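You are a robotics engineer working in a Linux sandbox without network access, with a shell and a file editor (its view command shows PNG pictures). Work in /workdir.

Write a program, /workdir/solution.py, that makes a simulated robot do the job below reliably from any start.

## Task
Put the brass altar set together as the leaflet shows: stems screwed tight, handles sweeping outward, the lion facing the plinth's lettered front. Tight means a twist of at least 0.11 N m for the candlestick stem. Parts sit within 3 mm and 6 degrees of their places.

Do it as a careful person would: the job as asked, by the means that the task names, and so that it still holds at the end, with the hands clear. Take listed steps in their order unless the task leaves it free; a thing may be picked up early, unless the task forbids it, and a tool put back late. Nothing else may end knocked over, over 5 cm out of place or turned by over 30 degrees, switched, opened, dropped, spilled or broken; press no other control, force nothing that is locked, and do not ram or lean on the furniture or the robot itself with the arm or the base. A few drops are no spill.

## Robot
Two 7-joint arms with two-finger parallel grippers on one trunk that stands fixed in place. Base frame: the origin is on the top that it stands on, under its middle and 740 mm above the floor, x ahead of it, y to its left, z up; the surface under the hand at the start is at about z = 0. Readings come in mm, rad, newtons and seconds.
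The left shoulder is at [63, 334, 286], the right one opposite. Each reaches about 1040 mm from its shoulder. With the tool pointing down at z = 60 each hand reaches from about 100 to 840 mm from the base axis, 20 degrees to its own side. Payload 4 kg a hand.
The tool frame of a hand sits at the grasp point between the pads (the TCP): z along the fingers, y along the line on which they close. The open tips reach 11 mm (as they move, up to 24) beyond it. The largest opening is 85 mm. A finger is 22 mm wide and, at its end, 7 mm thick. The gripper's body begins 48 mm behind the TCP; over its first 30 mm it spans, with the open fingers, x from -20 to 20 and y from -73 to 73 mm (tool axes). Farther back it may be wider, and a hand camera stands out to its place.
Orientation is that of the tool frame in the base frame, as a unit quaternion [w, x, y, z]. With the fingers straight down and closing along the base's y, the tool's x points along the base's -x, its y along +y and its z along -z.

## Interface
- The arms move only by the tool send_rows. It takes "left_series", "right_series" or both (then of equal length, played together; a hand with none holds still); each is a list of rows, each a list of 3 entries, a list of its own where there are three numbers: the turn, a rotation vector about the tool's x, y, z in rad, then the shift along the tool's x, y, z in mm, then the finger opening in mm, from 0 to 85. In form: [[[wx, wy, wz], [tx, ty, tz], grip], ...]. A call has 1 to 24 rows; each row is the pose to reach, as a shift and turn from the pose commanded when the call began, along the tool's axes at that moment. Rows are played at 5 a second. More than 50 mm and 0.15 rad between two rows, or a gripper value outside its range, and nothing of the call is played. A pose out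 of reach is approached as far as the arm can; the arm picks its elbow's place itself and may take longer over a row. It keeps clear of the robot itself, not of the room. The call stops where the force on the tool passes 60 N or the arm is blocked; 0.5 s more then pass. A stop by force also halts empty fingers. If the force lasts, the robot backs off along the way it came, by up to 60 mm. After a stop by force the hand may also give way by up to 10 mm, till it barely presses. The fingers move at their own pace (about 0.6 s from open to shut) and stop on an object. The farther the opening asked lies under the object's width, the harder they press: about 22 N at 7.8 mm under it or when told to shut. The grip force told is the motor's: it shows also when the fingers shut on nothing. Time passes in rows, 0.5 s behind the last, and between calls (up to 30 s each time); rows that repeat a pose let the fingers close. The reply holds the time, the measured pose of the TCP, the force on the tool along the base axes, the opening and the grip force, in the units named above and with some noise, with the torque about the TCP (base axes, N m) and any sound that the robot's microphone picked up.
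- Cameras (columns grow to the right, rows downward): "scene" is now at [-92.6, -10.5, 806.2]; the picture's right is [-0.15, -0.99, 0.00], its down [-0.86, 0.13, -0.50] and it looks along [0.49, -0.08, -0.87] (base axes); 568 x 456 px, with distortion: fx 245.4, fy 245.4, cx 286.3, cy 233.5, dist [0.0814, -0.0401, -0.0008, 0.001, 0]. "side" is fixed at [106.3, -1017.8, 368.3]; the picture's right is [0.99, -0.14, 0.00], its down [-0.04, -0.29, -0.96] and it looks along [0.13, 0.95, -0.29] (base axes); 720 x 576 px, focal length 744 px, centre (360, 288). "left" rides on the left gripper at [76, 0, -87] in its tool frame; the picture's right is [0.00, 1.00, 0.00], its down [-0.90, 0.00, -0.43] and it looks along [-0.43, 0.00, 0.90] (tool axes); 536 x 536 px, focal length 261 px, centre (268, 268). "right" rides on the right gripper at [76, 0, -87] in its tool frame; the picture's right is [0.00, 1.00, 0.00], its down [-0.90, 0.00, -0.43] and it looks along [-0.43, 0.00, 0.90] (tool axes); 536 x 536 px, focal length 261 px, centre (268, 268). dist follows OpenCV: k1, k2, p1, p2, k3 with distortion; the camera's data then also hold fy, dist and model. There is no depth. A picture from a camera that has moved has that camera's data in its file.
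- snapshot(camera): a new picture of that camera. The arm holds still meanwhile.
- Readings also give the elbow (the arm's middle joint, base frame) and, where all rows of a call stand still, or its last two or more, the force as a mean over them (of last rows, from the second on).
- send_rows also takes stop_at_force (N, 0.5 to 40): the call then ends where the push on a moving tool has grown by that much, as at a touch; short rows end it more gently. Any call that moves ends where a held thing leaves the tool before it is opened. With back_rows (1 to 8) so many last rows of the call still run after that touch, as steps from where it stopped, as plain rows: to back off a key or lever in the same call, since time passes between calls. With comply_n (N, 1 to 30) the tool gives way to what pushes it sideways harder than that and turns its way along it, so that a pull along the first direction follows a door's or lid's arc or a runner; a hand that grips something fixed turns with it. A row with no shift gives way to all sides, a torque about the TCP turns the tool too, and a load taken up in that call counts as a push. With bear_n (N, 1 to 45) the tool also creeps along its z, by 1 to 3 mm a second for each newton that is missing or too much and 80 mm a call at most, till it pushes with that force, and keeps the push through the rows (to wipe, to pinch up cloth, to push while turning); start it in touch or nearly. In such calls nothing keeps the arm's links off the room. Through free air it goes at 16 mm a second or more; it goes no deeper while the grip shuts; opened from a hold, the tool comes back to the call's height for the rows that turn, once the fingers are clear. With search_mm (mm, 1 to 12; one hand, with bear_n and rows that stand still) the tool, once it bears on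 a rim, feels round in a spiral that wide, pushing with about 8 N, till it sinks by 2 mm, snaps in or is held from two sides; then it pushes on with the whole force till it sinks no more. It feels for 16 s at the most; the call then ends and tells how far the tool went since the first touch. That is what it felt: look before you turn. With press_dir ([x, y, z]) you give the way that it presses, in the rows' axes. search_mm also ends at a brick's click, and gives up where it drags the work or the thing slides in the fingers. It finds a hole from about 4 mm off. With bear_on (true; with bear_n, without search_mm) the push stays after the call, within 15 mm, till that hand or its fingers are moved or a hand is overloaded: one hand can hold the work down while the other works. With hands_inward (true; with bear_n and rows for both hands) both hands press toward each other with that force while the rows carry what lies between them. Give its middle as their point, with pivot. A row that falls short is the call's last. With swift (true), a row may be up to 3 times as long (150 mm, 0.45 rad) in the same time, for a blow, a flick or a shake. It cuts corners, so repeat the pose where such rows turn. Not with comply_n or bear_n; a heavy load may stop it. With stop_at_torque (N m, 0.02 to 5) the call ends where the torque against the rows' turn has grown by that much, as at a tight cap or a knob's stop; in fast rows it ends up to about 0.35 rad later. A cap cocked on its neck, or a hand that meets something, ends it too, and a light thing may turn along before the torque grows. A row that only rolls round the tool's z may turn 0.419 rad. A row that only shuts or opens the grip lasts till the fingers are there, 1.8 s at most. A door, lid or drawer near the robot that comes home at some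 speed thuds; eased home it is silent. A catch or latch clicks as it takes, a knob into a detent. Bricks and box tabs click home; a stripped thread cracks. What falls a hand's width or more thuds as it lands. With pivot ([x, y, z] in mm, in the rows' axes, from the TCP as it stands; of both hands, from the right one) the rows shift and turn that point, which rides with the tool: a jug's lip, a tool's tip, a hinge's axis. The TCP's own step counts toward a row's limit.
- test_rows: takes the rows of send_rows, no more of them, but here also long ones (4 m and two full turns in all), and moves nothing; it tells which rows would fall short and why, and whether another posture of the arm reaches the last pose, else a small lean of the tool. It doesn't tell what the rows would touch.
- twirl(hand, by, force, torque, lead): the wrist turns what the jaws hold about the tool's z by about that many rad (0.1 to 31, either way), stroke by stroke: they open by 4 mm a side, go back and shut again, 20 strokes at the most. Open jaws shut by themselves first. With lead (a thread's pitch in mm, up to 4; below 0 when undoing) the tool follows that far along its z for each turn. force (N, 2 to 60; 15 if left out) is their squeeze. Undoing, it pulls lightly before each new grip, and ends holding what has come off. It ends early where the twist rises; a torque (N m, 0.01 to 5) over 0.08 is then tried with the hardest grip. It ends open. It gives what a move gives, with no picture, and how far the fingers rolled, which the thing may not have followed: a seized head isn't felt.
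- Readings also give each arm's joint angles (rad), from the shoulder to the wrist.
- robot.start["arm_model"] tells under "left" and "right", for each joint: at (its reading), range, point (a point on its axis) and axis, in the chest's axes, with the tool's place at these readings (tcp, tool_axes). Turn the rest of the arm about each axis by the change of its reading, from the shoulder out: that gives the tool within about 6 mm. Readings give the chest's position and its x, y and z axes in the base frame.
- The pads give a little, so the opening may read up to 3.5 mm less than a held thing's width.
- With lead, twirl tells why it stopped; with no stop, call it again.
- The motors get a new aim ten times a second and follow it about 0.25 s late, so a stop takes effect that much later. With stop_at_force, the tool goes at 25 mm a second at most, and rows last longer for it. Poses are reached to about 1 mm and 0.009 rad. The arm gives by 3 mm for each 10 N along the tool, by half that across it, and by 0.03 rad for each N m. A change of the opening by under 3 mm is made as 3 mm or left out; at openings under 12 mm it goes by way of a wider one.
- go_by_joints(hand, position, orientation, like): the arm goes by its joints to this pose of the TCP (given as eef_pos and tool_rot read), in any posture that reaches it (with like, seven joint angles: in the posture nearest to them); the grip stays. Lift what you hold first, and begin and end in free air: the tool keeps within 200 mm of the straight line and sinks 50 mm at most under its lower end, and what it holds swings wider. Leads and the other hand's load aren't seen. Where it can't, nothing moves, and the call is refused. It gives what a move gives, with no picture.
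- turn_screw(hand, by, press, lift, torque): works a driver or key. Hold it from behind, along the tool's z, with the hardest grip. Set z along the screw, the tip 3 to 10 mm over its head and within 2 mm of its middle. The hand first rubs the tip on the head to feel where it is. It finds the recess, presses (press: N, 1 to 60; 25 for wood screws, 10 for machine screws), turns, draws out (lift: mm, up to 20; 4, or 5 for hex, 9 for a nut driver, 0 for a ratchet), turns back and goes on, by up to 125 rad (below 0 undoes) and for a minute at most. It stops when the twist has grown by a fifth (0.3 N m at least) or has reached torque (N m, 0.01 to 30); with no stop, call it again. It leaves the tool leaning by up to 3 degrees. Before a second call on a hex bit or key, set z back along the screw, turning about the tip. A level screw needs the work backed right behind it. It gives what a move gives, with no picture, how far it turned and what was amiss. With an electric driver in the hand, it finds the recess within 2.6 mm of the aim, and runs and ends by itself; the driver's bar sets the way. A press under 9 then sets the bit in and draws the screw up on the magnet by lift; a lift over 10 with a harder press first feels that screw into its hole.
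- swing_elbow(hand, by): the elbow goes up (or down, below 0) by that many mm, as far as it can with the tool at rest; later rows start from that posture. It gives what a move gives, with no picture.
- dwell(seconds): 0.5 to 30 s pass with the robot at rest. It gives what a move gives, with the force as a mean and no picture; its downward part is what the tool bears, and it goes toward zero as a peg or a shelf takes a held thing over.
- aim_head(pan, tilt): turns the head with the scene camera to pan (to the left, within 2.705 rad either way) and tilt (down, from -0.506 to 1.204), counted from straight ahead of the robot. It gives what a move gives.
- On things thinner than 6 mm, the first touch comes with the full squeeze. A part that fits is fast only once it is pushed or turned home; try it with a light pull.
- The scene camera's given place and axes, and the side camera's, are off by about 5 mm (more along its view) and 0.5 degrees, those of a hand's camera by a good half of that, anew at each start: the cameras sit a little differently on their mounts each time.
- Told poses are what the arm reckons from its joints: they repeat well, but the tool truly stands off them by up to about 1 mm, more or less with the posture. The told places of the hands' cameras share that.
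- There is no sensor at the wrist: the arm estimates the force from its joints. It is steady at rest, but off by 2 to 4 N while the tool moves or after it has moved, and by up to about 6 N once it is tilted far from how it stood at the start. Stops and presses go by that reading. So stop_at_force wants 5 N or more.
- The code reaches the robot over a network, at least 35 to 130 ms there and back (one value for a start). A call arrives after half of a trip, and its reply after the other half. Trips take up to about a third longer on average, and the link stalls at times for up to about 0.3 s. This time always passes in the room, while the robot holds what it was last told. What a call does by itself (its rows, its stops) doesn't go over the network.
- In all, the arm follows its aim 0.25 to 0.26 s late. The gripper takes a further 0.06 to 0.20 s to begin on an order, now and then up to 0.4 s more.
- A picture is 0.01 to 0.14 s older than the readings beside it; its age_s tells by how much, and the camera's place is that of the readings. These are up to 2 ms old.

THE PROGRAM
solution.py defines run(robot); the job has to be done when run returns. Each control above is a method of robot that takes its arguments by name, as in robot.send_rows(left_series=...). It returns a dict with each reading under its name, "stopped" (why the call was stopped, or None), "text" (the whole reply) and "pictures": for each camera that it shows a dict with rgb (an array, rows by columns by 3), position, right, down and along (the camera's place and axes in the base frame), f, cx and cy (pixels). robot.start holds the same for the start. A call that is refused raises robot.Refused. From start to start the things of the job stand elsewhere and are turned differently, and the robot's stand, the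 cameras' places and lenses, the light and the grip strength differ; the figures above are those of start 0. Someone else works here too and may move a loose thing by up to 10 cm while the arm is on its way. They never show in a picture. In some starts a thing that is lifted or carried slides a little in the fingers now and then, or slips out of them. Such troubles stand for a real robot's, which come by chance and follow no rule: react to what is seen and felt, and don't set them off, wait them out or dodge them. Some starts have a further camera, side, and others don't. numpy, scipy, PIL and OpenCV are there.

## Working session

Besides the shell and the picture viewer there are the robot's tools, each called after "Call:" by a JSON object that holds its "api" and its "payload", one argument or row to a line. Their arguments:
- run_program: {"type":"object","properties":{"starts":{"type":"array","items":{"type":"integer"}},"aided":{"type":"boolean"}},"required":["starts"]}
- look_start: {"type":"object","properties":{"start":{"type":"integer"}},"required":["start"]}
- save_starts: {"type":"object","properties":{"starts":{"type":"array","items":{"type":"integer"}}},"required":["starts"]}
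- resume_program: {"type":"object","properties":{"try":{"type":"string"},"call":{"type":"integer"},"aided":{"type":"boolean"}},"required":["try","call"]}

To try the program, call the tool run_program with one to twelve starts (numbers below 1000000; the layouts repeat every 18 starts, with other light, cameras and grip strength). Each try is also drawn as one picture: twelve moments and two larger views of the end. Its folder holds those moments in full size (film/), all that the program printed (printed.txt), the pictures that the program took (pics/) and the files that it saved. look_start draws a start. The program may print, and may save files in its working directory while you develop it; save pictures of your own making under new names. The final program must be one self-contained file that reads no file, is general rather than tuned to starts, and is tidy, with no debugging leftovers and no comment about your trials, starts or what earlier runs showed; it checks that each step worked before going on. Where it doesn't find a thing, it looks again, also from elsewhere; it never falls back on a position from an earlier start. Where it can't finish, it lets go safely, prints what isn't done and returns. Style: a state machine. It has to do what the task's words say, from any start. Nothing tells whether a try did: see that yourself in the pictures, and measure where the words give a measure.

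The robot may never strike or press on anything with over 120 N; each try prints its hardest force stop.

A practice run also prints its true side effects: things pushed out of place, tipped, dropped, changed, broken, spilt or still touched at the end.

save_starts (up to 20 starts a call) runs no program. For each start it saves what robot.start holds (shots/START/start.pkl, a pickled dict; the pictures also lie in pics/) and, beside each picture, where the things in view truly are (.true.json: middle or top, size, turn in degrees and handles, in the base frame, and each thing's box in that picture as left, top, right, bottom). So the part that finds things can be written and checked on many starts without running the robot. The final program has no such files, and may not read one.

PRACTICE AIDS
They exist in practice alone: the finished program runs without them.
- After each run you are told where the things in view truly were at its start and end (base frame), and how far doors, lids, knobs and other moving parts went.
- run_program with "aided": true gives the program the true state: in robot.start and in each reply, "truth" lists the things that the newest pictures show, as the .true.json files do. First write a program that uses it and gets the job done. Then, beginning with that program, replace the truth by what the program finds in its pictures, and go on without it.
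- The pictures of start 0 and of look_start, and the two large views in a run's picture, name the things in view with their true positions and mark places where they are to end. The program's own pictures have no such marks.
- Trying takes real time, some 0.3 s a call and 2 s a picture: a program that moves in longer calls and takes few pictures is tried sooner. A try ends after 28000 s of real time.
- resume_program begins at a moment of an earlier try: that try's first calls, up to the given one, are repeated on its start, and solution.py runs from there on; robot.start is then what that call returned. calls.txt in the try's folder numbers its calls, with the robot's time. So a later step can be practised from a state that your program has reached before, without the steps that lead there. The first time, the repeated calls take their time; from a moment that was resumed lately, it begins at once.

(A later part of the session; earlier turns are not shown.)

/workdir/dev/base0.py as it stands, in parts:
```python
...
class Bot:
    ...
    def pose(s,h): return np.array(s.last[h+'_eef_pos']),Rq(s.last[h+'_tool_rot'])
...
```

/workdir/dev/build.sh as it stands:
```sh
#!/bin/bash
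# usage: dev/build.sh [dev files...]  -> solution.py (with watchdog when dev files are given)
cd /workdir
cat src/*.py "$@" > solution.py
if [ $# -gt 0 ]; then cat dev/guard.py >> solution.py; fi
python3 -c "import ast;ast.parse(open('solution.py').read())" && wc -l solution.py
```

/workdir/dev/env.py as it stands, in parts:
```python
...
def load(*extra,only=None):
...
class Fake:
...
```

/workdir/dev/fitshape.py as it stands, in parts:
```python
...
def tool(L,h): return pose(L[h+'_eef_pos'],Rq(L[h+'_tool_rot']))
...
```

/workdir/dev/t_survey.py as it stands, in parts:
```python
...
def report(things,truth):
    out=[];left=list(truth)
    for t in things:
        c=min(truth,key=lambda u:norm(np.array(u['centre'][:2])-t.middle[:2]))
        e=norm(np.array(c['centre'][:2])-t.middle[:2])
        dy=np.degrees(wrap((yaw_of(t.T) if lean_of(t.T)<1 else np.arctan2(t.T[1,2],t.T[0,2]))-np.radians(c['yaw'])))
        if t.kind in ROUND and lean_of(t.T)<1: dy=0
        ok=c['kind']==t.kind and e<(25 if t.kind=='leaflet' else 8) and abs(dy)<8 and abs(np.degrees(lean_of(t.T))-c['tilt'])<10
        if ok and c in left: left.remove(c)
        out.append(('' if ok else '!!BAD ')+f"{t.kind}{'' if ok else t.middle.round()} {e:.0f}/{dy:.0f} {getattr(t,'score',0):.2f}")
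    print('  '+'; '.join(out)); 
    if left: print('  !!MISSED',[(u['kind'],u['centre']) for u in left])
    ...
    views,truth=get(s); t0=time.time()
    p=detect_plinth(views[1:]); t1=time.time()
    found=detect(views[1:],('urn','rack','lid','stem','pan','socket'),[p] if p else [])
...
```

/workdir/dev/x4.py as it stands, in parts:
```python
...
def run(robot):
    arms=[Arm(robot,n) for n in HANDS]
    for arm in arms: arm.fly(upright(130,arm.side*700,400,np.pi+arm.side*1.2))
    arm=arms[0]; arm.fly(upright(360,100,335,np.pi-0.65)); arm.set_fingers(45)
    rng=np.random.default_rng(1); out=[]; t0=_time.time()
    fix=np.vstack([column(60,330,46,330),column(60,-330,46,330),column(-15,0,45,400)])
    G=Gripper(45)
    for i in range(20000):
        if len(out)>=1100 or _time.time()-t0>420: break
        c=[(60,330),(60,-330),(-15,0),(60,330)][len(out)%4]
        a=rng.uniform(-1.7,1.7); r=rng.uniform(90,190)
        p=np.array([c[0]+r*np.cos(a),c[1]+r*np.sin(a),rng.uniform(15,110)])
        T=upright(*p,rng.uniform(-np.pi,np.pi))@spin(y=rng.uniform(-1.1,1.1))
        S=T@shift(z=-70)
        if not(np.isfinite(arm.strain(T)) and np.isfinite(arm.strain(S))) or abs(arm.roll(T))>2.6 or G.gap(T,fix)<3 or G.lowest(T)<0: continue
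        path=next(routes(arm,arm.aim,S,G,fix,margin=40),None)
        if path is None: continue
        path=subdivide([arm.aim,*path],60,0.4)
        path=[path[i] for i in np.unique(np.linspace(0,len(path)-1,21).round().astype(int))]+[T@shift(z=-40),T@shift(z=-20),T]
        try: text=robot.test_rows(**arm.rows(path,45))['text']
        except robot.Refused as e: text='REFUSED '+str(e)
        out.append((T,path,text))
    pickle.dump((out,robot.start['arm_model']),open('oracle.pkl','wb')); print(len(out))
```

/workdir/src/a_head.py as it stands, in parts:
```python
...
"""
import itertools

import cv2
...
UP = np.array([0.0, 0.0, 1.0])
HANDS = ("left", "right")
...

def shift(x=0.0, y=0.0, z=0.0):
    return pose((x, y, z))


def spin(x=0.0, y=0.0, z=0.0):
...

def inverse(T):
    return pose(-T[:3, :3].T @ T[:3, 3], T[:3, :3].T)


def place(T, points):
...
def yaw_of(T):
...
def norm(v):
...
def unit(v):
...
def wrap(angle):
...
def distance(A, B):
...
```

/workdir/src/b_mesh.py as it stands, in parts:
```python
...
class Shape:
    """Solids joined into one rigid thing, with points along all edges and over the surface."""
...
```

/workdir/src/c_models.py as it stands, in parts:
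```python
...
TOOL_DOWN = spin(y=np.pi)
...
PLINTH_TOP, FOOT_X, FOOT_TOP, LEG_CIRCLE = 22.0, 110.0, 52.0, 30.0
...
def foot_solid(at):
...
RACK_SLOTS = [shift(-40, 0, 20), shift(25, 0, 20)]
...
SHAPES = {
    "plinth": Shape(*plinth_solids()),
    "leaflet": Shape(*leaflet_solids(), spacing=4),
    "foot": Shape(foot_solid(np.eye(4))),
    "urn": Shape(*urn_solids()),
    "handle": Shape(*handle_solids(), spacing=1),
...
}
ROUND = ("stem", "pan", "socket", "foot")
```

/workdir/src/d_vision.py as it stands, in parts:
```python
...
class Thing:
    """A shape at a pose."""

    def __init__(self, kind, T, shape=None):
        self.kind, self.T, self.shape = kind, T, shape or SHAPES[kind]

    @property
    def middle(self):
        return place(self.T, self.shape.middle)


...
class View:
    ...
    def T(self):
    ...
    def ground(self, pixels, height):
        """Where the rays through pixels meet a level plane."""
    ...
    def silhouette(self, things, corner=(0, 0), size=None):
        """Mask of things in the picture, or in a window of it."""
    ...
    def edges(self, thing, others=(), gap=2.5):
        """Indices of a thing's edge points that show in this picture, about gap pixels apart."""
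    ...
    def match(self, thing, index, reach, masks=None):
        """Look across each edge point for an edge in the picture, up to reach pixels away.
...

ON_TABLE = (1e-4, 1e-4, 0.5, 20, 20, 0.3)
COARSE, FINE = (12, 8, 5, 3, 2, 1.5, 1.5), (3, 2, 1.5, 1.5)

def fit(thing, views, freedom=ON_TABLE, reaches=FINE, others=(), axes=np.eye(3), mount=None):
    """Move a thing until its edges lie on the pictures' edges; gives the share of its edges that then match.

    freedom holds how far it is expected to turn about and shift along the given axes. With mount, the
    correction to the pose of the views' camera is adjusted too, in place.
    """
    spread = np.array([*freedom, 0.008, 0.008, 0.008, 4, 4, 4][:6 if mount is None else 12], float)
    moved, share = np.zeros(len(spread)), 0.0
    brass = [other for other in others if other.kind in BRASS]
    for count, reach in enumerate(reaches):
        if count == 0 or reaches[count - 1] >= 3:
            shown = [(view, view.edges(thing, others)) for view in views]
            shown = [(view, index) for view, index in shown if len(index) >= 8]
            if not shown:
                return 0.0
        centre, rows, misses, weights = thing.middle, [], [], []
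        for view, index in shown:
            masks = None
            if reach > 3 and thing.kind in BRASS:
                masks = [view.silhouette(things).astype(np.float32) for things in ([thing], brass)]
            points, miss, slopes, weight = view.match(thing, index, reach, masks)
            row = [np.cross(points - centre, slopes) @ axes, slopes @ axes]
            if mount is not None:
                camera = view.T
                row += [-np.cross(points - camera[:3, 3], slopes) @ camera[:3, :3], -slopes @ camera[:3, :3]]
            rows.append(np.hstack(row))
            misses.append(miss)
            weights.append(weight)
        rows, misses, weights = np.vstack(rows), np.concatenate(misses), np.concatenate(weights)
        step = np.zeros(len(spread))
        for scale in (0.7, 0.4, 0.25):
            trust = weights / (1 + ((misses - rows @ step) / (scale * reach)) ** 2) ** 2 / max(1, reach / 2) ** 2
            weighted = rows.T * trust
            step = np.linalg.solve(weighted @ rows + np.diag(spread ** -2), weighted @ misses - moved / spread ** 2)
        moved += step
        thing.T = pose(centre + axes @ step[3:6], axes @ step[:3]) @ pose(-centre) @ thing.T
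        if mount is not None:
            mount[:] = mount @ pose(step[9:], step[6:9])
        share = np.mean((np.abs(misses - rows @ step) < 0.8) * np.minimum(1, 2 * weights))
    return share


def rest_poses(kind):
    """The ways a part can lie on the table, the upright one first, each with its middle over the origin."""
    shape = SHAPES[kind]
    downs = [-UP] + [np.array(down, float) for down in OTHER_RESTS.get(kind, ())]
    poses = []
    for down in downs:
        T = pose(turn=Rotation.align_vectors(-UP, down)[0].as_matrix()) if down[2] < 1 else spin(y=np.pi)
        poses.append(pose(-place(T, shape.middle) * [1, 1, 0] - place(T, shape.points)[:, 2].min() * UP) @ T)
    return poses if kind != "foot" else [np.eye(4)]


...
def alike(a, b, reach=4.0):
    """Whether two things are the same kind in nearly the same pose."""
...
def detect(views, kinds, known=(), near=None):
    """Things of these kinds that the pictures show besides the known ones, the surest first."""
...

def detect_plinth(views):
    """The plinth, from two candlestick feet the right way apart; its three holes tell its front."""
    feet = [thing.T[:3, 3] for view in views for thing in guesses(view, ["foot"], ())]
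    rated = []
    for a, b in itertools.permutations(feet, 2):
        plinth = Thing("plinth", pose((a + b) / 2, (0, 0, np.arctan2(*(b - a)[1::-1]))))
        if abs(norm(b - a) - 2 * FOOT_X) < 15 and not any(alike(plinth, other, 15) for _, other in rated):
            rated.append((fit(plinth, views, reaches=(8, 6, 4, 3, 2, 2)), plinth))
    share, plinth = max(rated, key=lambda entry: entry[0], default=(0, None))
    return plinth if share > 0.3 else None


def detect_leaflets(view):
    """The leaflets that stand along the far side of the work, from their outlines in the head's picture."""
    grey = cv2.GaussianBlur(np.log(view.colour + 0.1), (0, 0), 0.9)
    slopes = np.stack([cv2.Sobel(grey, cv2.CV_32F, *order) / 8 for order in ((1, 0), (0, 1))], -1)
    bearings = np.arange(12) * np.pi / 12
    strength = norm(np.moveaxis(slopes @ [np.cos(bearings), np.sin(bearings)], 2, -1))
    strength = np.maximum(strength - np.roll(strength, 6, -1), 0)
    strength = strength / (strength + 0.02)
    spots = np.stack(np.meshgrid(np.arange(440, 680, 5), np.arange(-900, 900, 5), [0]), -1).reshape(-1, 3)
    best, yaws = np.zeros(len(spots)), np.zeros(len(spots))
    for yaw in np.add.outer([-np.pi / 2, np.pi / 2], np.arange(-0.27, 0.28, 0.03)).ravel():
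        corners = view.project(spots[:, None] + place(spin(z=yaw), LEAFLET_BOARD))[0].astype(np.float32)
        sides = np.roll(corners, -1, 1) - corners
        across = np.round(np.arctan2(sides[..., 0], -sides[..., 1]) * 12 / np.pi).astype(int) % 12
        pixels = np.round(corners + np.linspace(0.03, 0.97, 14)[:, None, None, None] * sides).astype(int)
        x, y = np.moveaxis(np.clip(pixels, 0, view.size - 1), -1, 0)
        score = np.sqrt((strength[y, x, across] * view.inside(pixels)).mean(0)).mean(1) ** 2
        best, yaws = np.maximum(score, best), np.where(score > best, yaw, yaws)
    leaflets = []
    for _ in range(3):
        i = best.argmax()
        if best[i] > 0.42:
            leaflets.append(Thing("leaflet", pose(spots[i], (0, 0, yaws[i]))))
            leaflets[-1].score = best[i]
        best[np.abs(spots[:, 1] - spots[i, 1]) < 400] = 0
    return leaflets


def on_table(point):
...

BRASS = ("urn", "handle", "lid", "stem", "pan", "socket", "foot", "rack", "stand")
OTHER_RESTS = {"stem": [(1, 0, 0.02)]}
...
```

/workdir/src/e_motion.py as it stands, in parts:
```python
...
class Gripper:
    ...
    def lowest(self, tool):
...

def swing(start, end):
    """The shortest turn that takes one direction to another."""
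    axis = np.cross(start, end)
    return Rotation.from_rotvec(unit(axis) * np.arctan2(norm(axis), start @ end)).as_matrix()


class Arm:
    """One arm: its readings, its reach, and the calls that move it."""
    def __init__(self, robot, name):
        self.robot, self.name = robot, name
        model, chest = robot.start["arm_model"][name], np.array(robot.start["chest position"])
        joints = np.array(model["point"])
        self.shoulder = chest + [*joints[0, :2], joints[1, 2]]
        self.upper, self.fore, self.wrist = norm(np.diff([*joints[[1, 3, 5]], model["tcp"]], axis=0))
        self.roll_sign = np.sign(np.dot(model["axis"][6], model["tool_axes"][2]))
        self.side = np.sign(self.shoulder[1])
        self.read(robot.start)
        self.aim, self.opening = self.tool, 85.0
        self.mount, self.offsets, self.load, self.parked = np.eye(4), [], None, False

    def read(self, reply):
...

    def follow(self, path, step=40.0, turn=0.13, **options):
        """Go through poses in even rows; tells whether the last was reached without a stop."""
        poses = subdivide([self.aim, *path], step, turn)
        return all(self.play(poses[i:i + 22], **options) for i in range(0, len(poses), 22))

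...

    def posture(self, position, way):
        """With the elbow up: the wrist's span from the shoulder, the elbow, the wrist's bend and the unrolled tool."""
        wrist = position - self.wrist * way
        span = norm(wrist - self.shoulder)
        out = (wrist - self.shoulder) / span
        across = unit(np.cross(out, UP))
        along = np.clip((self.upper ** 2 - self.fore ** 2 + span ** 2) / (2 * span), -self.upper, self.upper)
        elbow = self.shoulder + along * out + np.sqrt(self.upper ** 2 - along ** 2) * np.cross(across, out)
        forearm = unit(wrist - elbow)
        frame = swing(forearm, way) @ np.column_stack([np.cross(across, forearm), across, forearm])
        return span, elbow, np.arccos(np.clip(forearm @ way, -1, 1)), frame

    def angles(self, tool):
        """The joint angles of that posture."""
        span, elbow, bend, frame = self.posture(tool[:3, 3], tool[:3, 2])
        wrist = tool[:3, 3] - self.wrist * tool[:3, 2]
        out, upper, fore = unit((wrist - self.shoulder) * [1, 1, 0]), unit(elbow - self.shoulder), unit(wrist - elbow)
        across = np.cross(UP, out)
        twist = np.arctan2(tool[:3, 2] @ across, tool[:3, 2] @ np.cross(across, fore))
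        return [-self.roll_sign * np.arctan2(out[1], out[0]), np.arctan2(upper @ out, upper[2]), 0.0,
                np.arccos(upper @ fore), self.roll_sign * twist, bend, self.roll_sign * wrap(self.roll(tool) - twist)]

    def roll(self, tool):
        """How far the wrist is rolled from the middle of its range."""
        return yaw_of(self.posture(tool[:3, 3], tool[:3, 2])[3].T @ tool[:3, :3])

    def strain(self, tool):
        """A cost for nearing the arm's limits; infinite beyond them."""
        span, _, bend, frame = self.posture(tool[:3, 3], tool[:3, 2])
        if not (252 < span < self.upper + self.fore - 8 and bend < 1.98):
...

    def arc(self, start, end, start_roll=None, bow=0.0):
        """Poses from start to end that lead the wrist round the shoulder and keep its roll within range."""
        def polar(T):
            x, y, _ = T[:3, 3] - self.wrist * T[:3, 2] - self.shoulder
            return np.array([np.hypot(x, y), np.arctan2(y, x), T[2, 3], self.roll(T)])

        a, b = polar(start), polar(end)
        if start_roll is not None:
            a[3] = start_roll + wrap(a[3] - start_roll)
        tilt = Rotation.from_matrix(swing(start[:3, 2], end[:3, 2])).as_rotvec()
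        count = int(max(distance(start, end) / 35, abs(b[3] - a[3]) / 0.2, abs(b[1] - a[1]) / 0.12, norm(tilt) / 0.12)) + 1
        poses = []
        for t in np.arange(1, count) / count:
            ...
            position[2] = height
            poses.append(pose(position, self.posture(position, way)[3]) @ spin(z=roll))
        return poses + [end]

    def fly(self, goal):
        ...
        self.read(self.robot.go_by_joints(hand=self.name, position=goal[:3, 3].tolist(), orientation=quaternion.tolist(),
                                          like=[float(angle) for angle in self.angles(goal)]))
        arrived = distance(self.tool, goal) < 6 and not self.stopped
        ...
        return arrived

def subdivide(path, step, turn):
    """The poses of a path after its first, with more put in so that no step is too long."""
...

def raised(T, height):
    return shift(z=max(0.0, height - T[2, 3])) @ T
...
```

```bash
cd /workdir && python3 - <<'E'
s=open('src/e_motion.py').read()
i=s.index('def raised(T, height):')
s=s[:i]+'''def raised(T, height, way=UP):
    """A pose brought up to a height along a direction."""
    return pose(way * max(0.0, height - T[2, 3]) / max(way[2], 0.5)) @ T


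def routes(arm, start, end, gripper, cloud, margin=20.0):
    """Free paths from start to end: up, round the shoulder and down, the lowest first."""
    def gap(T):
        return min(gripper.gap(T, cloud), gripper.lowest(T))

    def free(path, wanted):
        return all(np.isfinite(arm.strain(T)) for T in path) and all(gap(T) >= wanted(T) for T in path)

    def leg(T, height):
        least = min(8.0, gap(T) - 0.5)
        tops = (raised(T, height, way) for way in (unit(UP - T[:3, 2]), UP, -T[:3, 2]))
        return next((top for top in tops if free(subdivide([T, top], 20, 1), lambda _: least)), None)

    floor = min(start[2, 3], end[2, 3])
    for height in (floor, *np.arange(floor // 50 * 50 + 50, 420, 50)):
        A, B = leg(start, height), leg(end, height)
        if A is None or B is None:
            continue
        ends = [(T, gap(T) - 0.5) for T in (A, B)]
        for bow in (0, 90, -90)[:1 if distance(A, B) < 120 else 3]:
            over = arm.arc(A, B, bow)
            if free(over, lambda T: min(margin, *(least + 0.2 * distance(T, top) for top, least in ends))):
                yield [A, *over, end]
'''
s=s.replace('def arc(self, start, end, start_roll=None, bow=0.0):','def arc(self, start, end, bow=0.0):')
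s=s.replace('''        if start_roll is not None:
            a[3] = start_roll + wrap(a[3] - start_roll)
''','')
open('src/e_motion.py','w').write(s)
E
sed -i 's/,margin=40//' dev/x4.py; dev/build.sh dev/x4.py
```

```text
872 solution.py
```

Call:
{"api": "run_program", "payload": {
  "starts": [14],
  "aided": true
}}

```text
start 14: the program ran to its end; ended at 98 s after 1106 calls; force stops 0; side effects: none; picture: runs/012_start14/film.png
truly, at the start (base frame, mm): altar plinth middle [360.0, -150.0, 31.0], turned -90.0 degrees; brass urn middle [375.0, -386.0, 51.0], turned -72.0 degrees; urn handle middle [219.0, -519.0, 45.0], turned -71.0 degrees; urn handle middle [240.0, -580.0, 45.0], turned -71.0 degrees; lion lid middle [206.0, -420.0, 32.0], turned 153.0 degrees; drip pan middle [228.0, -248.0, 7.0], turned 52.0 degrees; candle socket middle [110.0, 169.0, 16.0], turned 154.0 degrees; drip pan middle [174.0, -111.0, 7.0], turned 59.0 degrees; candle socket middle [420.0, 48.0, 16.0], turned 6.0 degrees; candlestick stem middle [254.0, 82.0, 14.0], turned -125.0 degrees; candlestick stem middle [393.0, -523.0, 14.0], turned -89.0 degrees; gift box leaflet middle [551.0, -530.0, 133.0], turned 90.0 degrees; red gift box lid flap middle [530.0, -150.0, 2.0], turned to -0.0 degrees (shut 90.0, open 0.0); handle stand middle [230.0, -550.0, 10.0], turned -71.0 degrees; red gift box right lid wing middle [595.0, -56.0, 2.0], turned to 0.0 degrees (shut 90.0, open 0.0); altar set leaflet middle [557.0, 210.0, 133.0], turned -88.0 degrees
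truly, at the end (base frame, mm): altar plinth middle [360.0, -150.0, 31.0], turned -90.0 degrees; brass urn middle [375.0, -386.0, 51.0], turned -72.0 degrees; urn handle middle [219.0, -519.0, 45.0], turned -71.0 degrees; urn handle middle [240.0, -580.0, 45.0], turned -71.0 degrees; lion lid middle [206.0, -420.0, 32.0], turned 153.0 degrees; drip pan middle [228.0, -248.0, 7.0], turned 52.0 degrees; candle socket middle [110.0, 169.0, 16.0], turned 154.0 degrees; drip pan middle [174.0, -111.0, 7.0], turned 59.0 degrees; candle socket middle [420.0, 48.0, 16.0], turned 6.0 degrees; candlestick stem middle [254.0, 82.0, 14.0], turned -125.0 degrees; candlestick stem middle [393.0, -523.0, 14.0], turned -89.0 degrees; altar set leaflet middle [557.0, 210.0, 133.0], turned -88.0 degrees; handle stand middle [230.0, -550.0, 10.0], turned -71.0 degrees; red gift box right lid wing middle [595.0, -56.0, 2.0], turned to 0.0 degrees (shut 90.0, open 0.0); red gift box lid flap middle [530.0, -150.0, 2.0], turned to -0.0 degrees (shut 90.0, open 0.0)
truly, parts that move: red gift box lid flap turns from 90 (shut) to 0 (open) degrees: -0 at the start, -0 to -0 on the way, -0 at the end; red gift box right lid wing turns from 90 (shut) to 0 (open) degrees: 0 at the start, 0 to 0 on the way, 0 at the end
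1100
real time 164 cpu 17
```

```bash
cd /workdir && cat > dev/t_oracle.py <<'E'
from dev.env import *
import re,collections
g=load(); globals().update({k:v for k,v in g.items() if not k.startswith('__')})
out,model=pickle.load(open('runs/012_start14/oracle.pkl','rb'))
arm=Arm(Fake(),'left')
C=collections.Counter()
for i,(T,path,text) in enumerate(out):
    t=re.sub(r'row [\d, ]+\(row \d+','',text); t=re.sub(r'[\d.]+ (mm|rad|deg)','',t); C[(i%4%3,t[:200])]+=1
for k,v in sorted(C.items(),key=lambda kv:(kv[0][0],-kv[1])):
    if v>3: print(v,k)
print([o[2] for o in out if 'short' in o[2]][:6])
import matplotlib
E
python3 -m dev.t_oracle
```

```text
539 (0, 'every row is in reach')
244 (1, 'every row is in reach')
11 (1, "left hand would fall short: : the arm would meet the robot's body; short by  and ; another posture of the arm reaches the last pose)")
5 (1, 'left hand would fall short: : the arm would meet the other arm; short by  and ; another posture of the arm reaches the last pose)')
253 (2, 'every row is in reach')
16 (2, "left hand would fall short: : the arm would meet the robot's body; short by  and ; another posture of the arm reaches the last pose)")
["left hand would fall short: row 15, 16, 17 (row 15: the arm would meet the robot's body; short by 7.0 mm and 0.017 rad; another posture of the arm reaches the last pose)", "left hand would fall short: row 13, 14, 15, 16, 17, 18, 19, 20, 21, 22, 23, 24 (row 13: the arm would meet the robot's body; short by 23.0 mm and 0.07 rad; another posture of the arm reaches the last pose)", 'left hand would fall short: row 17, 18, 19, 20, 21 (row 17: the arm would meet the other arm; short by 35.0 mm and 0.052 rad; another posture of the arm reaches the last pose)', "left hand would fall short: row 19 (row 19: the arm would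 meet the robot's body; short by 20.0 mm and 0.0 rad; no clear posture reaches the last pose from here; it does with the tool turned by [-0.122, 0.192, -0.122] rad about the base axes)", "left hand would fall short: row 16 (row 16: the arm would meet the robot's body; short by 15.0 mm and 0.0 rad; no clear posture reaches the last pose from here)", 'left hand would fall short: row 15, 16, 17, 18, 19 (row 15: the arm would meet the other arm; short by 7.0 mm and 0.017 rad; no clear posture reaches the last pose from here; it does with the tool turned by [-0.227, -0.122, 0.0] rad about the base axes)']Traceback (most recent call last):
  File "<frozen runpy>", line 203, in _run_module_as_main
  File "<frozen runpy>", line 88, in _run_code
  File "/workdir/dev/t_oracle.py", line 12, in <module>
    import matplotlib
ModuleNotFoundError: No module named 'matplotlib'
```

```bash
cd /workdir && python3 - <<'E'
s=open('src/e_motion.py').read()
i=s.index('    def posture(self'); j=s.index('    def arc(self')
s=s[:i]+'''    def posture(self, position, way):
        """With the elbow up: the first six joint angles, the wrist's span, and the tool's axes with the last at 0."""
        wrist = position - self.wrist * way
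        span = norm(wrist - self.shoulder)
        out = (wrist - self.shoulder) / span
        bearing = np.arctan2(out[1], out[0])
        corners = np.arccos(np.clip([(self.upper ** 2 + span ** 2 - self.fore ** 2) / (2 * self.upper * span),
                                     (span ** 2 - self.upper ** 2 - self.fore ** 2) / (2 * self.upper * self.fore)], -1, 1))
        lift, elbow = np.arccos(out[2]) - corners[0], corners[1]
        forearm = about_z(bearing) @ about_y(lift + elbow)
        x, y, z = way @ forearm
        twist, bend = np.arctan2(y, x), np.arccos(np.clip(z, -1, 1))
        return np.array([-bearing, lift, 0, elbow, twist, bend]), span, forearm @ about_z(twist) @ about_y(bend)

    def angles(self, tool):
        """The joint angles of that posture, as a left arm counts them, and the wrist's span from the shoulder."""
        angles, span, axes = self.posture(tool[:3, 3], tool[:3, 2])
        return np.append(angles, yaw_of(axes.T @ tool[:3, :3])), span

    def strain(self, tool):
        """A cost for nearing the arm's limits; infinite beyond them."""
        (*_, twist, bend, roll), span = self.angles(tool)
        if not (250 < span < self.upper + self.fore - 6 and bend < 1.98 and abs(twist) < 2.4 and abs(roll) < 2.9):
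            return np.inf
        excess = np.array([(285 - span) / 40, (span - 680) / 50, (0.4 - bend) / 0.3, (bend - 1.8) / 0.2,
                           (abs(roll) - 2.3) / 0.5])
        return (np.maximum(excess, 0) ** 2).sum() + 0.02 * roll ** 2 + 0.3 * (span / 700) ** 2

'''+s[j:]
s=s.replace("T[2, 3], self.roll(T)])","T[2, 3], self.angles(T)[0][6]])")
s=s.replace("self.posture(position, way)[3])","self.posture(position, way)[2])")
s=s.replace('''        self.roll_sign = np.sign(np.dot(model["axis"][6], model["tool_axes"][2]))
''','''        self.signs = np.resize([np.sign(np.dot(model["axis"][6], model["tool_axes"][2])), 1], 7)
''')
s=s.replace("like=[float(angle) for angle in self.angles(goal)]","like=(self.signs * self.angles(goal)[0]).tolist()")
s=s.replace('''def swing(start, end):
    """The shortest turn that takes one direction to another."""
    axis = np.cross(start, end)
    return Rotation.from_rotvec(unit(axis) * np.arctan2(norm(axis), start @ end)).as_matrix()


''','')
s=s.replace("tilt = Rotation.from_matrix(swing(start[:3, 2], end[:3, 2])).as_rotvec()","tilt = swing(start[:3, 2], end[:3, 2])")
s=s.replace('''    def follow(self, path, step=40.0, turn=0.13, **options):''','''    def follow(self, path, step=32.0, turn=0.13, **options):''')
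open('src/e_motion.py','w').write(s)

s=open('src/a_head.py').read()
s=s.replace('''def inverse(T):''','''def about_y(angle):
    c, s = np.cos(angle), np.sin(angle)
    return np.array([[c, 0, s], [0, 1, 0], [-s, 0, c]])


def about_z(angle):
    c, s = np.cos(angle), np.sin(angle)
    return np.array([[c, -s, 0], [s, c, 0], [0, 0, 1]])


def swing(start, end):
    """The rotation vector of the shortest turn that takes one direction to another."""
    axis = np.cross(start, end)
    return unit(axis) * np.arctan2(norm(axis), start @ end)


def inverse(T):''')
s=s.replace('''def inverse(T):
    return pose(-T[:3, :3].T @ T[:3, 3], T[:3, :3].T)''','''def inverse(T):
    return np.linalg.inv(T)''')
s=s.replace('''def shift(x=0.0, y=0.0, z=0.0):
    return pose((x, y, z))''','''def shift(x=0.0, y=0.0, z=0.0):
    return pose((x, y, z), np.eye(3))''')
s=s.replace("import itertools\n","import functools\nimport itertools\n")
open('src/a_head.py','w').write(s)

s=open('src/d_vision.py').read()
s=s.replace('''    """A shape at a pose."""

    def __init__(self, kind, T, shape=None):
        self.kind, self.T, self.shape = kind, T, shape or SHAPES[kind]
''','''    """A shape at a pose; base is the thing that it sits in or on, if any."""

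    def __init__(self, kind, T, shape=None, base=None):
        self.kind, self.T, self.shape, self.base = kind, T, shape or SHAPES[kind], base

    def rides_on(self, thing):
        return self.base is not None and (self.base is thing or self.base.rides_on(thing))
''')
i=s.index('def fit(thing'); j=s.index('def rest_poses')
s=s[:i]+'''def fit(thing, views, freedom=ON_TABLE, reaches=FINE, others=(), axes=np.eye(3), mount=None):
    """Move a thing until its edges lie on the pictures' edges; gives the share of its edges that then match.

    freedom holds how far it is expected to turn about and shift along the given axes. The others hide parts
    of it, and those that ride on it move and count with it. With mount, the correction to the pose of the
    views' camera is adjusted too, in place.
    """
    spread = np.array([*freedom, 0.008, 0.008, 0.008, 4, 4, 4][:6 if mount is None else 12], float)
    moved, share = np.zeros(len(spread)), 0.0
    group = [thing] + [other for other in others if other.rides_on(thing)]
    everything = [thing] + [other for other in others if other is not thing]
    for count, reach in enumerate(reaches):
        if count == 0 or reaches[count - 1] >= 3:
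            shown = [(view, member, view.edges(member, [other for other in everything if other is not member]))
                     for view in views for member in group]
            shown = [entry for entry in shown if len(entry[2]) >= 8]
            if not shown:
                return 0.0
        centre, rows, misses, weights = thing.middle, [], [], []
        for view, member, index in shown:
            masks = None
            if reach > 3 and member.kind in BRASS:
                brass = [other for other in everything if other.kind in BRASS and other is not member]
                masks = [view.silhouette(things).astype(np.float32) for things in ([member], brass)]
            points, miss, slopes, weight = view.match(member, index, reach, masks)
            row = [np.cross(points - centre, slopes) @ axes, slopes @ axes]
            if mount is not None:
                camera = view.T
                row += [-np.cross(points - camera[:3, 3], slopes) @ camera[:3, :3], -slopes @ camera[:3, :3]]
            rows.append(np.hstack(row))
            misses.append(miss)
            weights.append(weight)
        rows, misses, weights = np.vstack(rows), np.concatenate(misses), np.concatenate(weights)
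        step = np.zeros(len(spread))
        for scale in (0.7, 0.4, 0.25):
            trust = weights / (1 + ((misses - rows @ step) / (scale * reach)) ** 2) ** 2 / max(1, reach / 2) ** 2
            weighted = rows.T * trust
            step = np.linalg.solve(weighted @ rows + np.diag(spread ** -2), weighted @ misses - moved / spread ** 2)
        moved += step
        for member in group:
            member.T = pose(centre + axes @ step[3:6], axes @ step[:3]) @ pose(-centre) @ member.T
        if mount is not None:
            mount[:] = mount @ pose(step[9:], step[6:9])
        share = np.mean((np.abs(misses - rows @ step) < 0.8) * np.minimum(1, 2 * weights))
    return share


'''+s[j:]
i=s.index('def detect_plinth'); j=s.index('def detect_leaflets')
s=s[:i]+'''def detect_plinth(views, riders=()):
    """The plinth's pose, from its dark red top; its three holes, or the parts on it, tell its front.

    riders are the parts on it, with poses in its frame.
    """
    tried, rated = [], []
    for view in views:
        red = (view.redness > 0.08) & (view.yellow < 0.05) & (view.colour[..., 0] < 0.9) & ~view.screened
        red = cv2.morphologyEx(red.astype(np.uint8), cv2.MORPH_OPEN, np.ones((2, 2), np.uint8))
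        red = cv2.morphologyEx(red, cv2.MORPH_CLOSE, np.ones((9, 9), np.uint8))
        for outline in cv2.findContours(red, cv2.RETR_EXTERNAL, cv2.CHAIN_APPROX_SIMPLE)[0]:
            points = view.ground(outline[:, 0], 0.7 * PLINTH_TOP)[:, :2].astype(np.float32)
            centre, sides, degrees = cv2.minAreaRect(points)
            if not (on_table(centre) and 270 < max(sides) < 345 and 85 < min(sides) < 150):
                continue
            for flip in (0, np.pi):
                start = pose((*centre, 0), (0, 0, np.radians(degrees) + np.pi / 2 * (sides[1] > sides[0]) + flip))
                plinth = Thing("plinth", start)
                if not any(alike(plinth, other, 8) for other in tried):
                    parts = [Thing(rider.kind, start @ rider.T, base=plinth) for rider in riders]
                    rated.append((fit(plinth, views, reaches=COARSE, others=parts), plinth.T))
                    tried += [Thing("plinth", start), plinth]
    share, T = max(rated, key=lambda entry: entry[0], default=(0, None))
    return T if share > 0.3 else None


def detect_handles(stand, views, others):
    """The handles that stand in the stand's slots, whichever way round it is."""
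    rated = []
    for flip in (0, np.pi):
        handles = [Thing("handle", stand.T @ spin(z=flip) @ slot, base=stand) for slot in RACK_SLOTS]
        shares = [fit(handle, views, IN_PLACE, FINE, [*others, stand]) for handle in handles]
        rated.append((max(shares), flip, [handle for handle, share in zip(handles, shares) if share > 0.33]))
        print("   handles", np.round(shares, 2))
    _, flip, handles = max(rated, key=lambda entry: entry[0])
    stand.T = stand.T @ spin(z=flip)
    return handles


'''+s[j:]
s=s.replace("ON_TABLE = (1e-4, 1e-4, 0.5, 20, 20, 0.3)","ON_TABLE, IN_PLACE, FIXED = (1e-4, 1e-4, 0.5, 20, 20, 0.3), (0.004, 0.004, 0.006, 0.3, 0.3, 0.2), (1e-4,) * 6")
s=s.replace('''            leaflets[-1].score = best[i]\n''','')
s=s.replace('''    return poses if kind != "foot" else [np.eye(4)]''','''    return poses''')
s=s.replace('"socket", "foot", "rack"','"socket", "rack"')
open('src/d_vision.py','w').write(s)
s=open('src/c_models.py').read()
s=s.replace('''    "foot": Shape(foot_solid(np.eye(4))),\n''','').replace('"socket", "foot")','"socket")')
open('src/c_models.py','w').write(s)
s=open('dev/t_survey.py').read()
i=s.index("    p=detect_plinth")
s=s[:i]+'''    T=detect_plinth(views[1:]); t1=time.time(); p=None if T is None else Thing('plinth',T)
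    found=detect(views[1:],('urn','rack','lid','stem','pan','socket'),[p] if p else [])
    print(s,'t %.1f %.1f'%(t1-t0,time.time()-t1)); report(([p] if p else [])+found,[t for t in truth if t['kind']!='leaflet'])
    for r in found:
        if r.kind=='rack': detect_handles(Thing('stand',r.T),views[1:],[])
    fit(Thing('plinth',T),views[:1],FIXED,COARSE,mount=views[0].mount)
    report(detect_leaflets(views[0]),[t for t in truth if t['kind']=='leaflet'])
'''
s=s.replace("ok=c['kind']==t.kind and","ok=(c['kind']==t.kind) and")
open('dev/t_survey.py','w').write(s)
E
python3 - <<'E'
from dev.env import *
g=load(); globals().update({k:v for k,v in g.items() if not k.startswith('__')})
def upright(x,y,z,yaw): return pose((x,y,z),(0,0,yaw))@TOOL_DOWN
for n in HANDS:
    arm=Arm(Fake(),n)
    print((arm.signs*arm.angles(upright(300,0,300,np.pi-1.2)@spin(y=0.6))[0]).round(2))
E
(timeout 550 python3 -m dev.t_survey 0 1 2 3 4 5 6 7 8 > v/a.txt 2>&1 & timeout 550 python3 -m dev.t_survey 9 10 11 12 13 15 16 17 > v/b.txt 2>&1; wait); cat v/a.txt v/b.txt
```

```text
[ 0.76 -0.08  0.    2.15 -0.46  0.57 -2.37]
[ 1.23  0.56 -0.    1.3   0.39  1.75  0.69]
0 t 1.0 7.7
  plinth 0/0 0.00; lid 2/-2 0.64; pan 3/0 0.64; urn 1/1 0.58; stem 2/-0 0.53; rack 4/-0 0.53; pan 3/0 0.48; socket 1/0 0.47; socket 1/0 0.47; stem 3/0 0.45
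   handles [0.82 0.62]
   handles [0.28 0.3 ]
  leaflet 12/1 0.00; leaflet 21/0 0.00; !!BAD leaflet[ 554. -866.  132.] 436/-177 0.00
1 t 2.1 10.2
  plinth 2/-0 0.00; urn 4/0 0.70; rack 4/-0 0.60; lid 3/5 0.59; stem 4/0 0.57; pan 3/0 0.56; pan 3/0 0.52; stem 2/-0 0.51; socket 1/0 0.48; !!BAD pan[  9. 725.   6.] 296/0 0.41; socket 1/0 0.41
   handles [0.55 0.82]
   handles [0.51 0.48]
  leaflet 12/1 0.00; leaflet 20/0 0.00; leaflet 6/3 0.00
2 t 0.6 9.3
  plinth 3/0 0.00; lid 4/2 0.66; pan 4/0 0.64; pan 4/0 0.63; socket 4/0 0.61; rack 2/1 0.59; socket 5/0 0.56; !!BAD urn[ 382. -145.   51.] 3/-180 0.54; stem 5/0 0.53; !!BAD socket[ 22. 713.  16.] 280/0 0.51; stem 3/0 0.43; !!BAD lid[249. -89.  32.] 38/-65 0.42
  !!MISSED [('urn', [379.0, -145.0, 51.0])]
   handles [0.52 0.58]
   handles [0.4  0.38]
  leaflet 13/1 0.00; leaflet 21/0 0.00; !!BAD leaflet[ 549. -689.  132.] 32/12 0.00
  !!MISSED [('leaflet', [559.0, -720.0, 133.0])]
3 t 0.9 11.9
  plinth 2/-0 0.00; rack 5/0 0.75; stem 8/0 0.58; stem 4/0 0.58; lid 0/-3 0.55; pan 3/0 0.52; urn 3/-0 0.51; !!BAD lid[189. 164.  32.] 4/-81 0.48
  !!MISSED [('socket', [194.0, -99.0, 16.0]), ('pan', [192.0, 161.0, 7.0]), ('socket', [231.0, 375.0, 16.0])]
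   handles [0.67 0.68]
   handles [0.36 0.31]
  leaflet 20/0 0.00; leaflet 11/-1 0.00
  !!MISSED [('leaflet', [509.0, -870.0, 133.0])]
4 t 1.2 10.8
  plinth 1/-2 0.00; lid 3/-2 0.64; rack 2/0 0.60; !!BAD urn[ 185. -139.   51.] 1/-179 0.52; stem 3/0 0.50; pan 5/0 0.46; pan 2/0 0.45; !!BAD lid[ 259. -333.   32.] 38/156 0.41
  !!MISSED [('urn', [185.0, -140.0, 51.0]), ('socket', [482.0, 61.0, 16.0]), ('socket', [327.0, 216.0, 16.0]), ('stem', [203.0, 124.0, 14.0])]
   handles [0.58 0.67]
   handles [0.39 0.42]
  leaflet 17/-2 0.00; leaflet 12/0 0.00
5 t 0.6 9.0
  plinth 2/-0 0.00; rack 2/-0 0.81; !!BAD urn[ 371. -310.   51.] 1/179 0.78; stem 2/0 0.72; socket 4/0 0.70; !!BAD lid[139. -60.  32.] 4/-12 0.66; stem 6/-0 0.62; pan 5/0 0.61; pan 3/0 0.58; socket 4/0 0.43
  !!MISSED [('urn', [370.0, -311.0, 51.0]), ('lid', [135.0, -60.0, 32.0])]
   handles [0.78 0.8 ]
   handles [0.38 0.25]
  leaflet 20/0 0.00; leaflet 22/0 0.00; !!BAD leaflet[ 549. -871.  132.] 441/-178 0.00
6 t 0.9 10.8
  plinth 4/0 0.00; socket 3/0 0.72; pan 3/0 0.64; pan 3/0 0.61; urn 3/-1 0.52; stem 2/0 0.48; socket 3/0 0.48; !!BAD lid[ 160. -332.   32.] 37/-149 0.47; lid 3/0 0.45; !!BAD rack[105. 712.  41.] 404/-141 0.43; !!BAD lid[ 167. -408.   32.] 40/32 0.41
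  !!MISSED [('stem', [319.0, -367.0, 14.0]), ('rack', [167.0, -368.0, 10.0])]
   handles [0.37 0.21]
   handles [0.25 0.26]
  leaflet 17/0 0.00; leaflet 21/0 0.00
7 t 1.5 5.1
  plinth 1/-0 0.00; urn 3/-0 0.75; rack 3/0 0.71; pan 1/0 0.71; stem 3/0 0.69; pan 2/0 0.59; !!BAD lid[ 223. -130.   32.] 2/-176 0.55; stem 2/0 0.50; socket 2/0 0.49; socket 3/0 0.46; !!BAD rack[ 88. 572.  41.] 275/-165 0.44
  !!MISSED [('lid', [225.0, -131.0, 32.0])]
   handles [0.77 0.8 ]
   handles [0.34 0.39]
   handles [0.28 0.13]
   handles [0.07 0.22]
  leaflet 9/2 0.00; leaflet 20/0 0.00
8 t 0.3 5.3
  plinth 2/0 0.00; stem 3/0 0.81; urn 2/0 0.80; rack 4/-1 0.70; pan 3/0 0.68; lid 3/3 0.66; pan 2/0 0.63; stem 2/-0 0.52; socket 1/0 0.43
  !!MISSED [('socket', [310.0, 350.0, 16.0])]
   handles [0.84 0.79]
   handles [0.39 0.42]
  leaflet 7/1 0.00; leaflet 23/0 0.00
9 t 1.5 9.3
  plinth 3/0 0.00; urn 1/0 0.80; rack 1/0 0.71; stem 1/-0 0.68; lid 3/2 0.50; pan 3/0 0.49; pan 4/0 0.47
  !!MISSED [('socket', [191.0, 273.0, 16.0]), ('socket', [210.0, 379.0, 16.0]), ('stem', [320.0, 241.0, 14.0])]
   handles [0.63 0.78]
   handles [0.26 0.23]
  leaflet 24/0 0.00; leaflet 16/0 0.00; !!BAD leaflet[ 549. -816.  132.] 436/-178 0.00
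10 t 0.7 9.5
  plinth 4/0 0.00; pan 3/0 0.62; pan 3/0 0.61; urn 5/-0 0.57; rack 5/0 0.56; !!BAD lid[193. -79.  32.] 4/43 0.54; socket 5/0 0.53; stem 2/0 0.52; stem 6/-0 0.45; socket 2/0 0.41
  !!MISSED [('lid', [196.0, -82.0, 32.0])]
   handles [0.6  0.58]
   handles [0.35 0.35]
  !!BAD leaflet[494. 285. 132.] 26/0 0.00; leaflet 14/0 0.00
  !!MISSED [('leaflet', [519.0, 284.0, 133.0])]
11 t 0.4 9.4
  plinth 4/-1 0.00; lid 4/-1 0.74; urn 3/0 0.63; stem 3/-1 0.52; rack 4/0 0.48; socket 5/0 0.44; socket 5/0 0.44; pan 4/0 0.43; !!BAD lid[252. 520.  32.] 3/-117 0.41
  !!MISSED [('pan', [253.0, 523.0, 7.0]), ('stem', [338.0, 476.0, 14.0])]
   handles [0.52 0.55]
   handles [0.28 0.31]
  leaflet 23/0 0.00; leaflet 16/-2 0.00; !!BAD leaflet[549. 576. 132.] 28/1 0.00
  !!MISSED [('leaflet', [576.0, 578.0, 133.0])]
12 t 0.7 9.5
  plinth 4/-0 0.00; lid 4/0 0.82; urn 3/0 0.77; rack 3/-0 0.67; stem 3/0 0.64; pan 6/0 0.54; pan 5/0 0.51; socket 5/0 0.47; stem 4/-0 0.43; !!BAD lid[ 210. -532.   32.] 37/-147 0.42
  !!MISSED [('socket', [108.0, 44.0, 16.0])]
   handles [0.66 0.74]
   handles [0.38 0.32]
  leaflet 19/-1 0.00; leaflet 23/-2 0.00
13 t 0.8 6.4
  plinth 6/-1 0.00; pan 6/0 0.71; pan 8/0 0.66; urn 2/1 0.62; socket 6/0 0.58; !!BAD stem[-57. 106.  13.] 264/-165 0.55; lid 3/1 0.49; stem 2/0 0.48; rack 3/0 0.41
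  !!MISSED [('socket', [206.0, 129.0, 16.0]), ('stem', [158.0, 304.0, 14.0])]
   handles [0.44 0.41]
   handles [0.31 0.38]
  !!BAD leaflet[ 534. -615.  132.] 26/0 0.00; leaflet 12/0 0.00; leaflet 16/0 0.00
  !!MISSED [('leaflet', [559.0, -620.0, 133.0])]
15 t 0.7 8.0
  plinth 5/-0 0.00; pan 5/0 0.80; stem 5/0 0.65; urn 2/-0 0.61; pan 3/0 0.60; rack 5/0 0.53; lid 7/2 0.50; socket 4/0 0.47; !!BAD pan[-73. 103.   6.] 216/0 0.47
  !!MISSED [('socket', [216.0, 263.0, 16.0]), ('stem', [414.0, -45.0, 45.0])]
   handles [0.71 0.59]
   handles [0.43 0.48]
  leaflet 18/0 0.00; leaflet 21/0 0.00; leaflet 16/2 0.00
16 t 1.0 11.2
  plinth 4/-0 0.00; urn 1/1 0.82; pan 4/0 0.74; socket 5/0 0.65; socket 4/0 0.64; lid 2/6 0.61; stem 1/0 0.58; stem 4/-0 0.52; rack 1/0 0.50; pan 3/0 0.50; !!BAD rack[ 78. 739.  41.] 385/180 0.43; !!BAD socket[618. 487.  16.] 328/0 0.41
   handles [0.61 0.58]
   handles [0.36 0.44]
   handles [0.  0.1]
   handles [0.08 0.  ]
  leaflet 17/2 0.00; leaflet 20/0 0.00; leaflet 16/0 0.00
17 t 1.3 7.9
  plinth 2/-0 0.00; urn 1/-0 0.77; stem 1/0 0.75; lid 2/-3 0.72; rack 2/-1 0.70; pan 2/0 0.67; socket 1/0 0.65; pan 1/0 0.60; socket 2/0 0.58; stem 2/0 0.53
   handles [0.72 0.68]
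   handles [0.25 0.36]
  leaflet 18/0 0.00; leaflet 13/1 0.00; leaflet 21/-2 0.00
```

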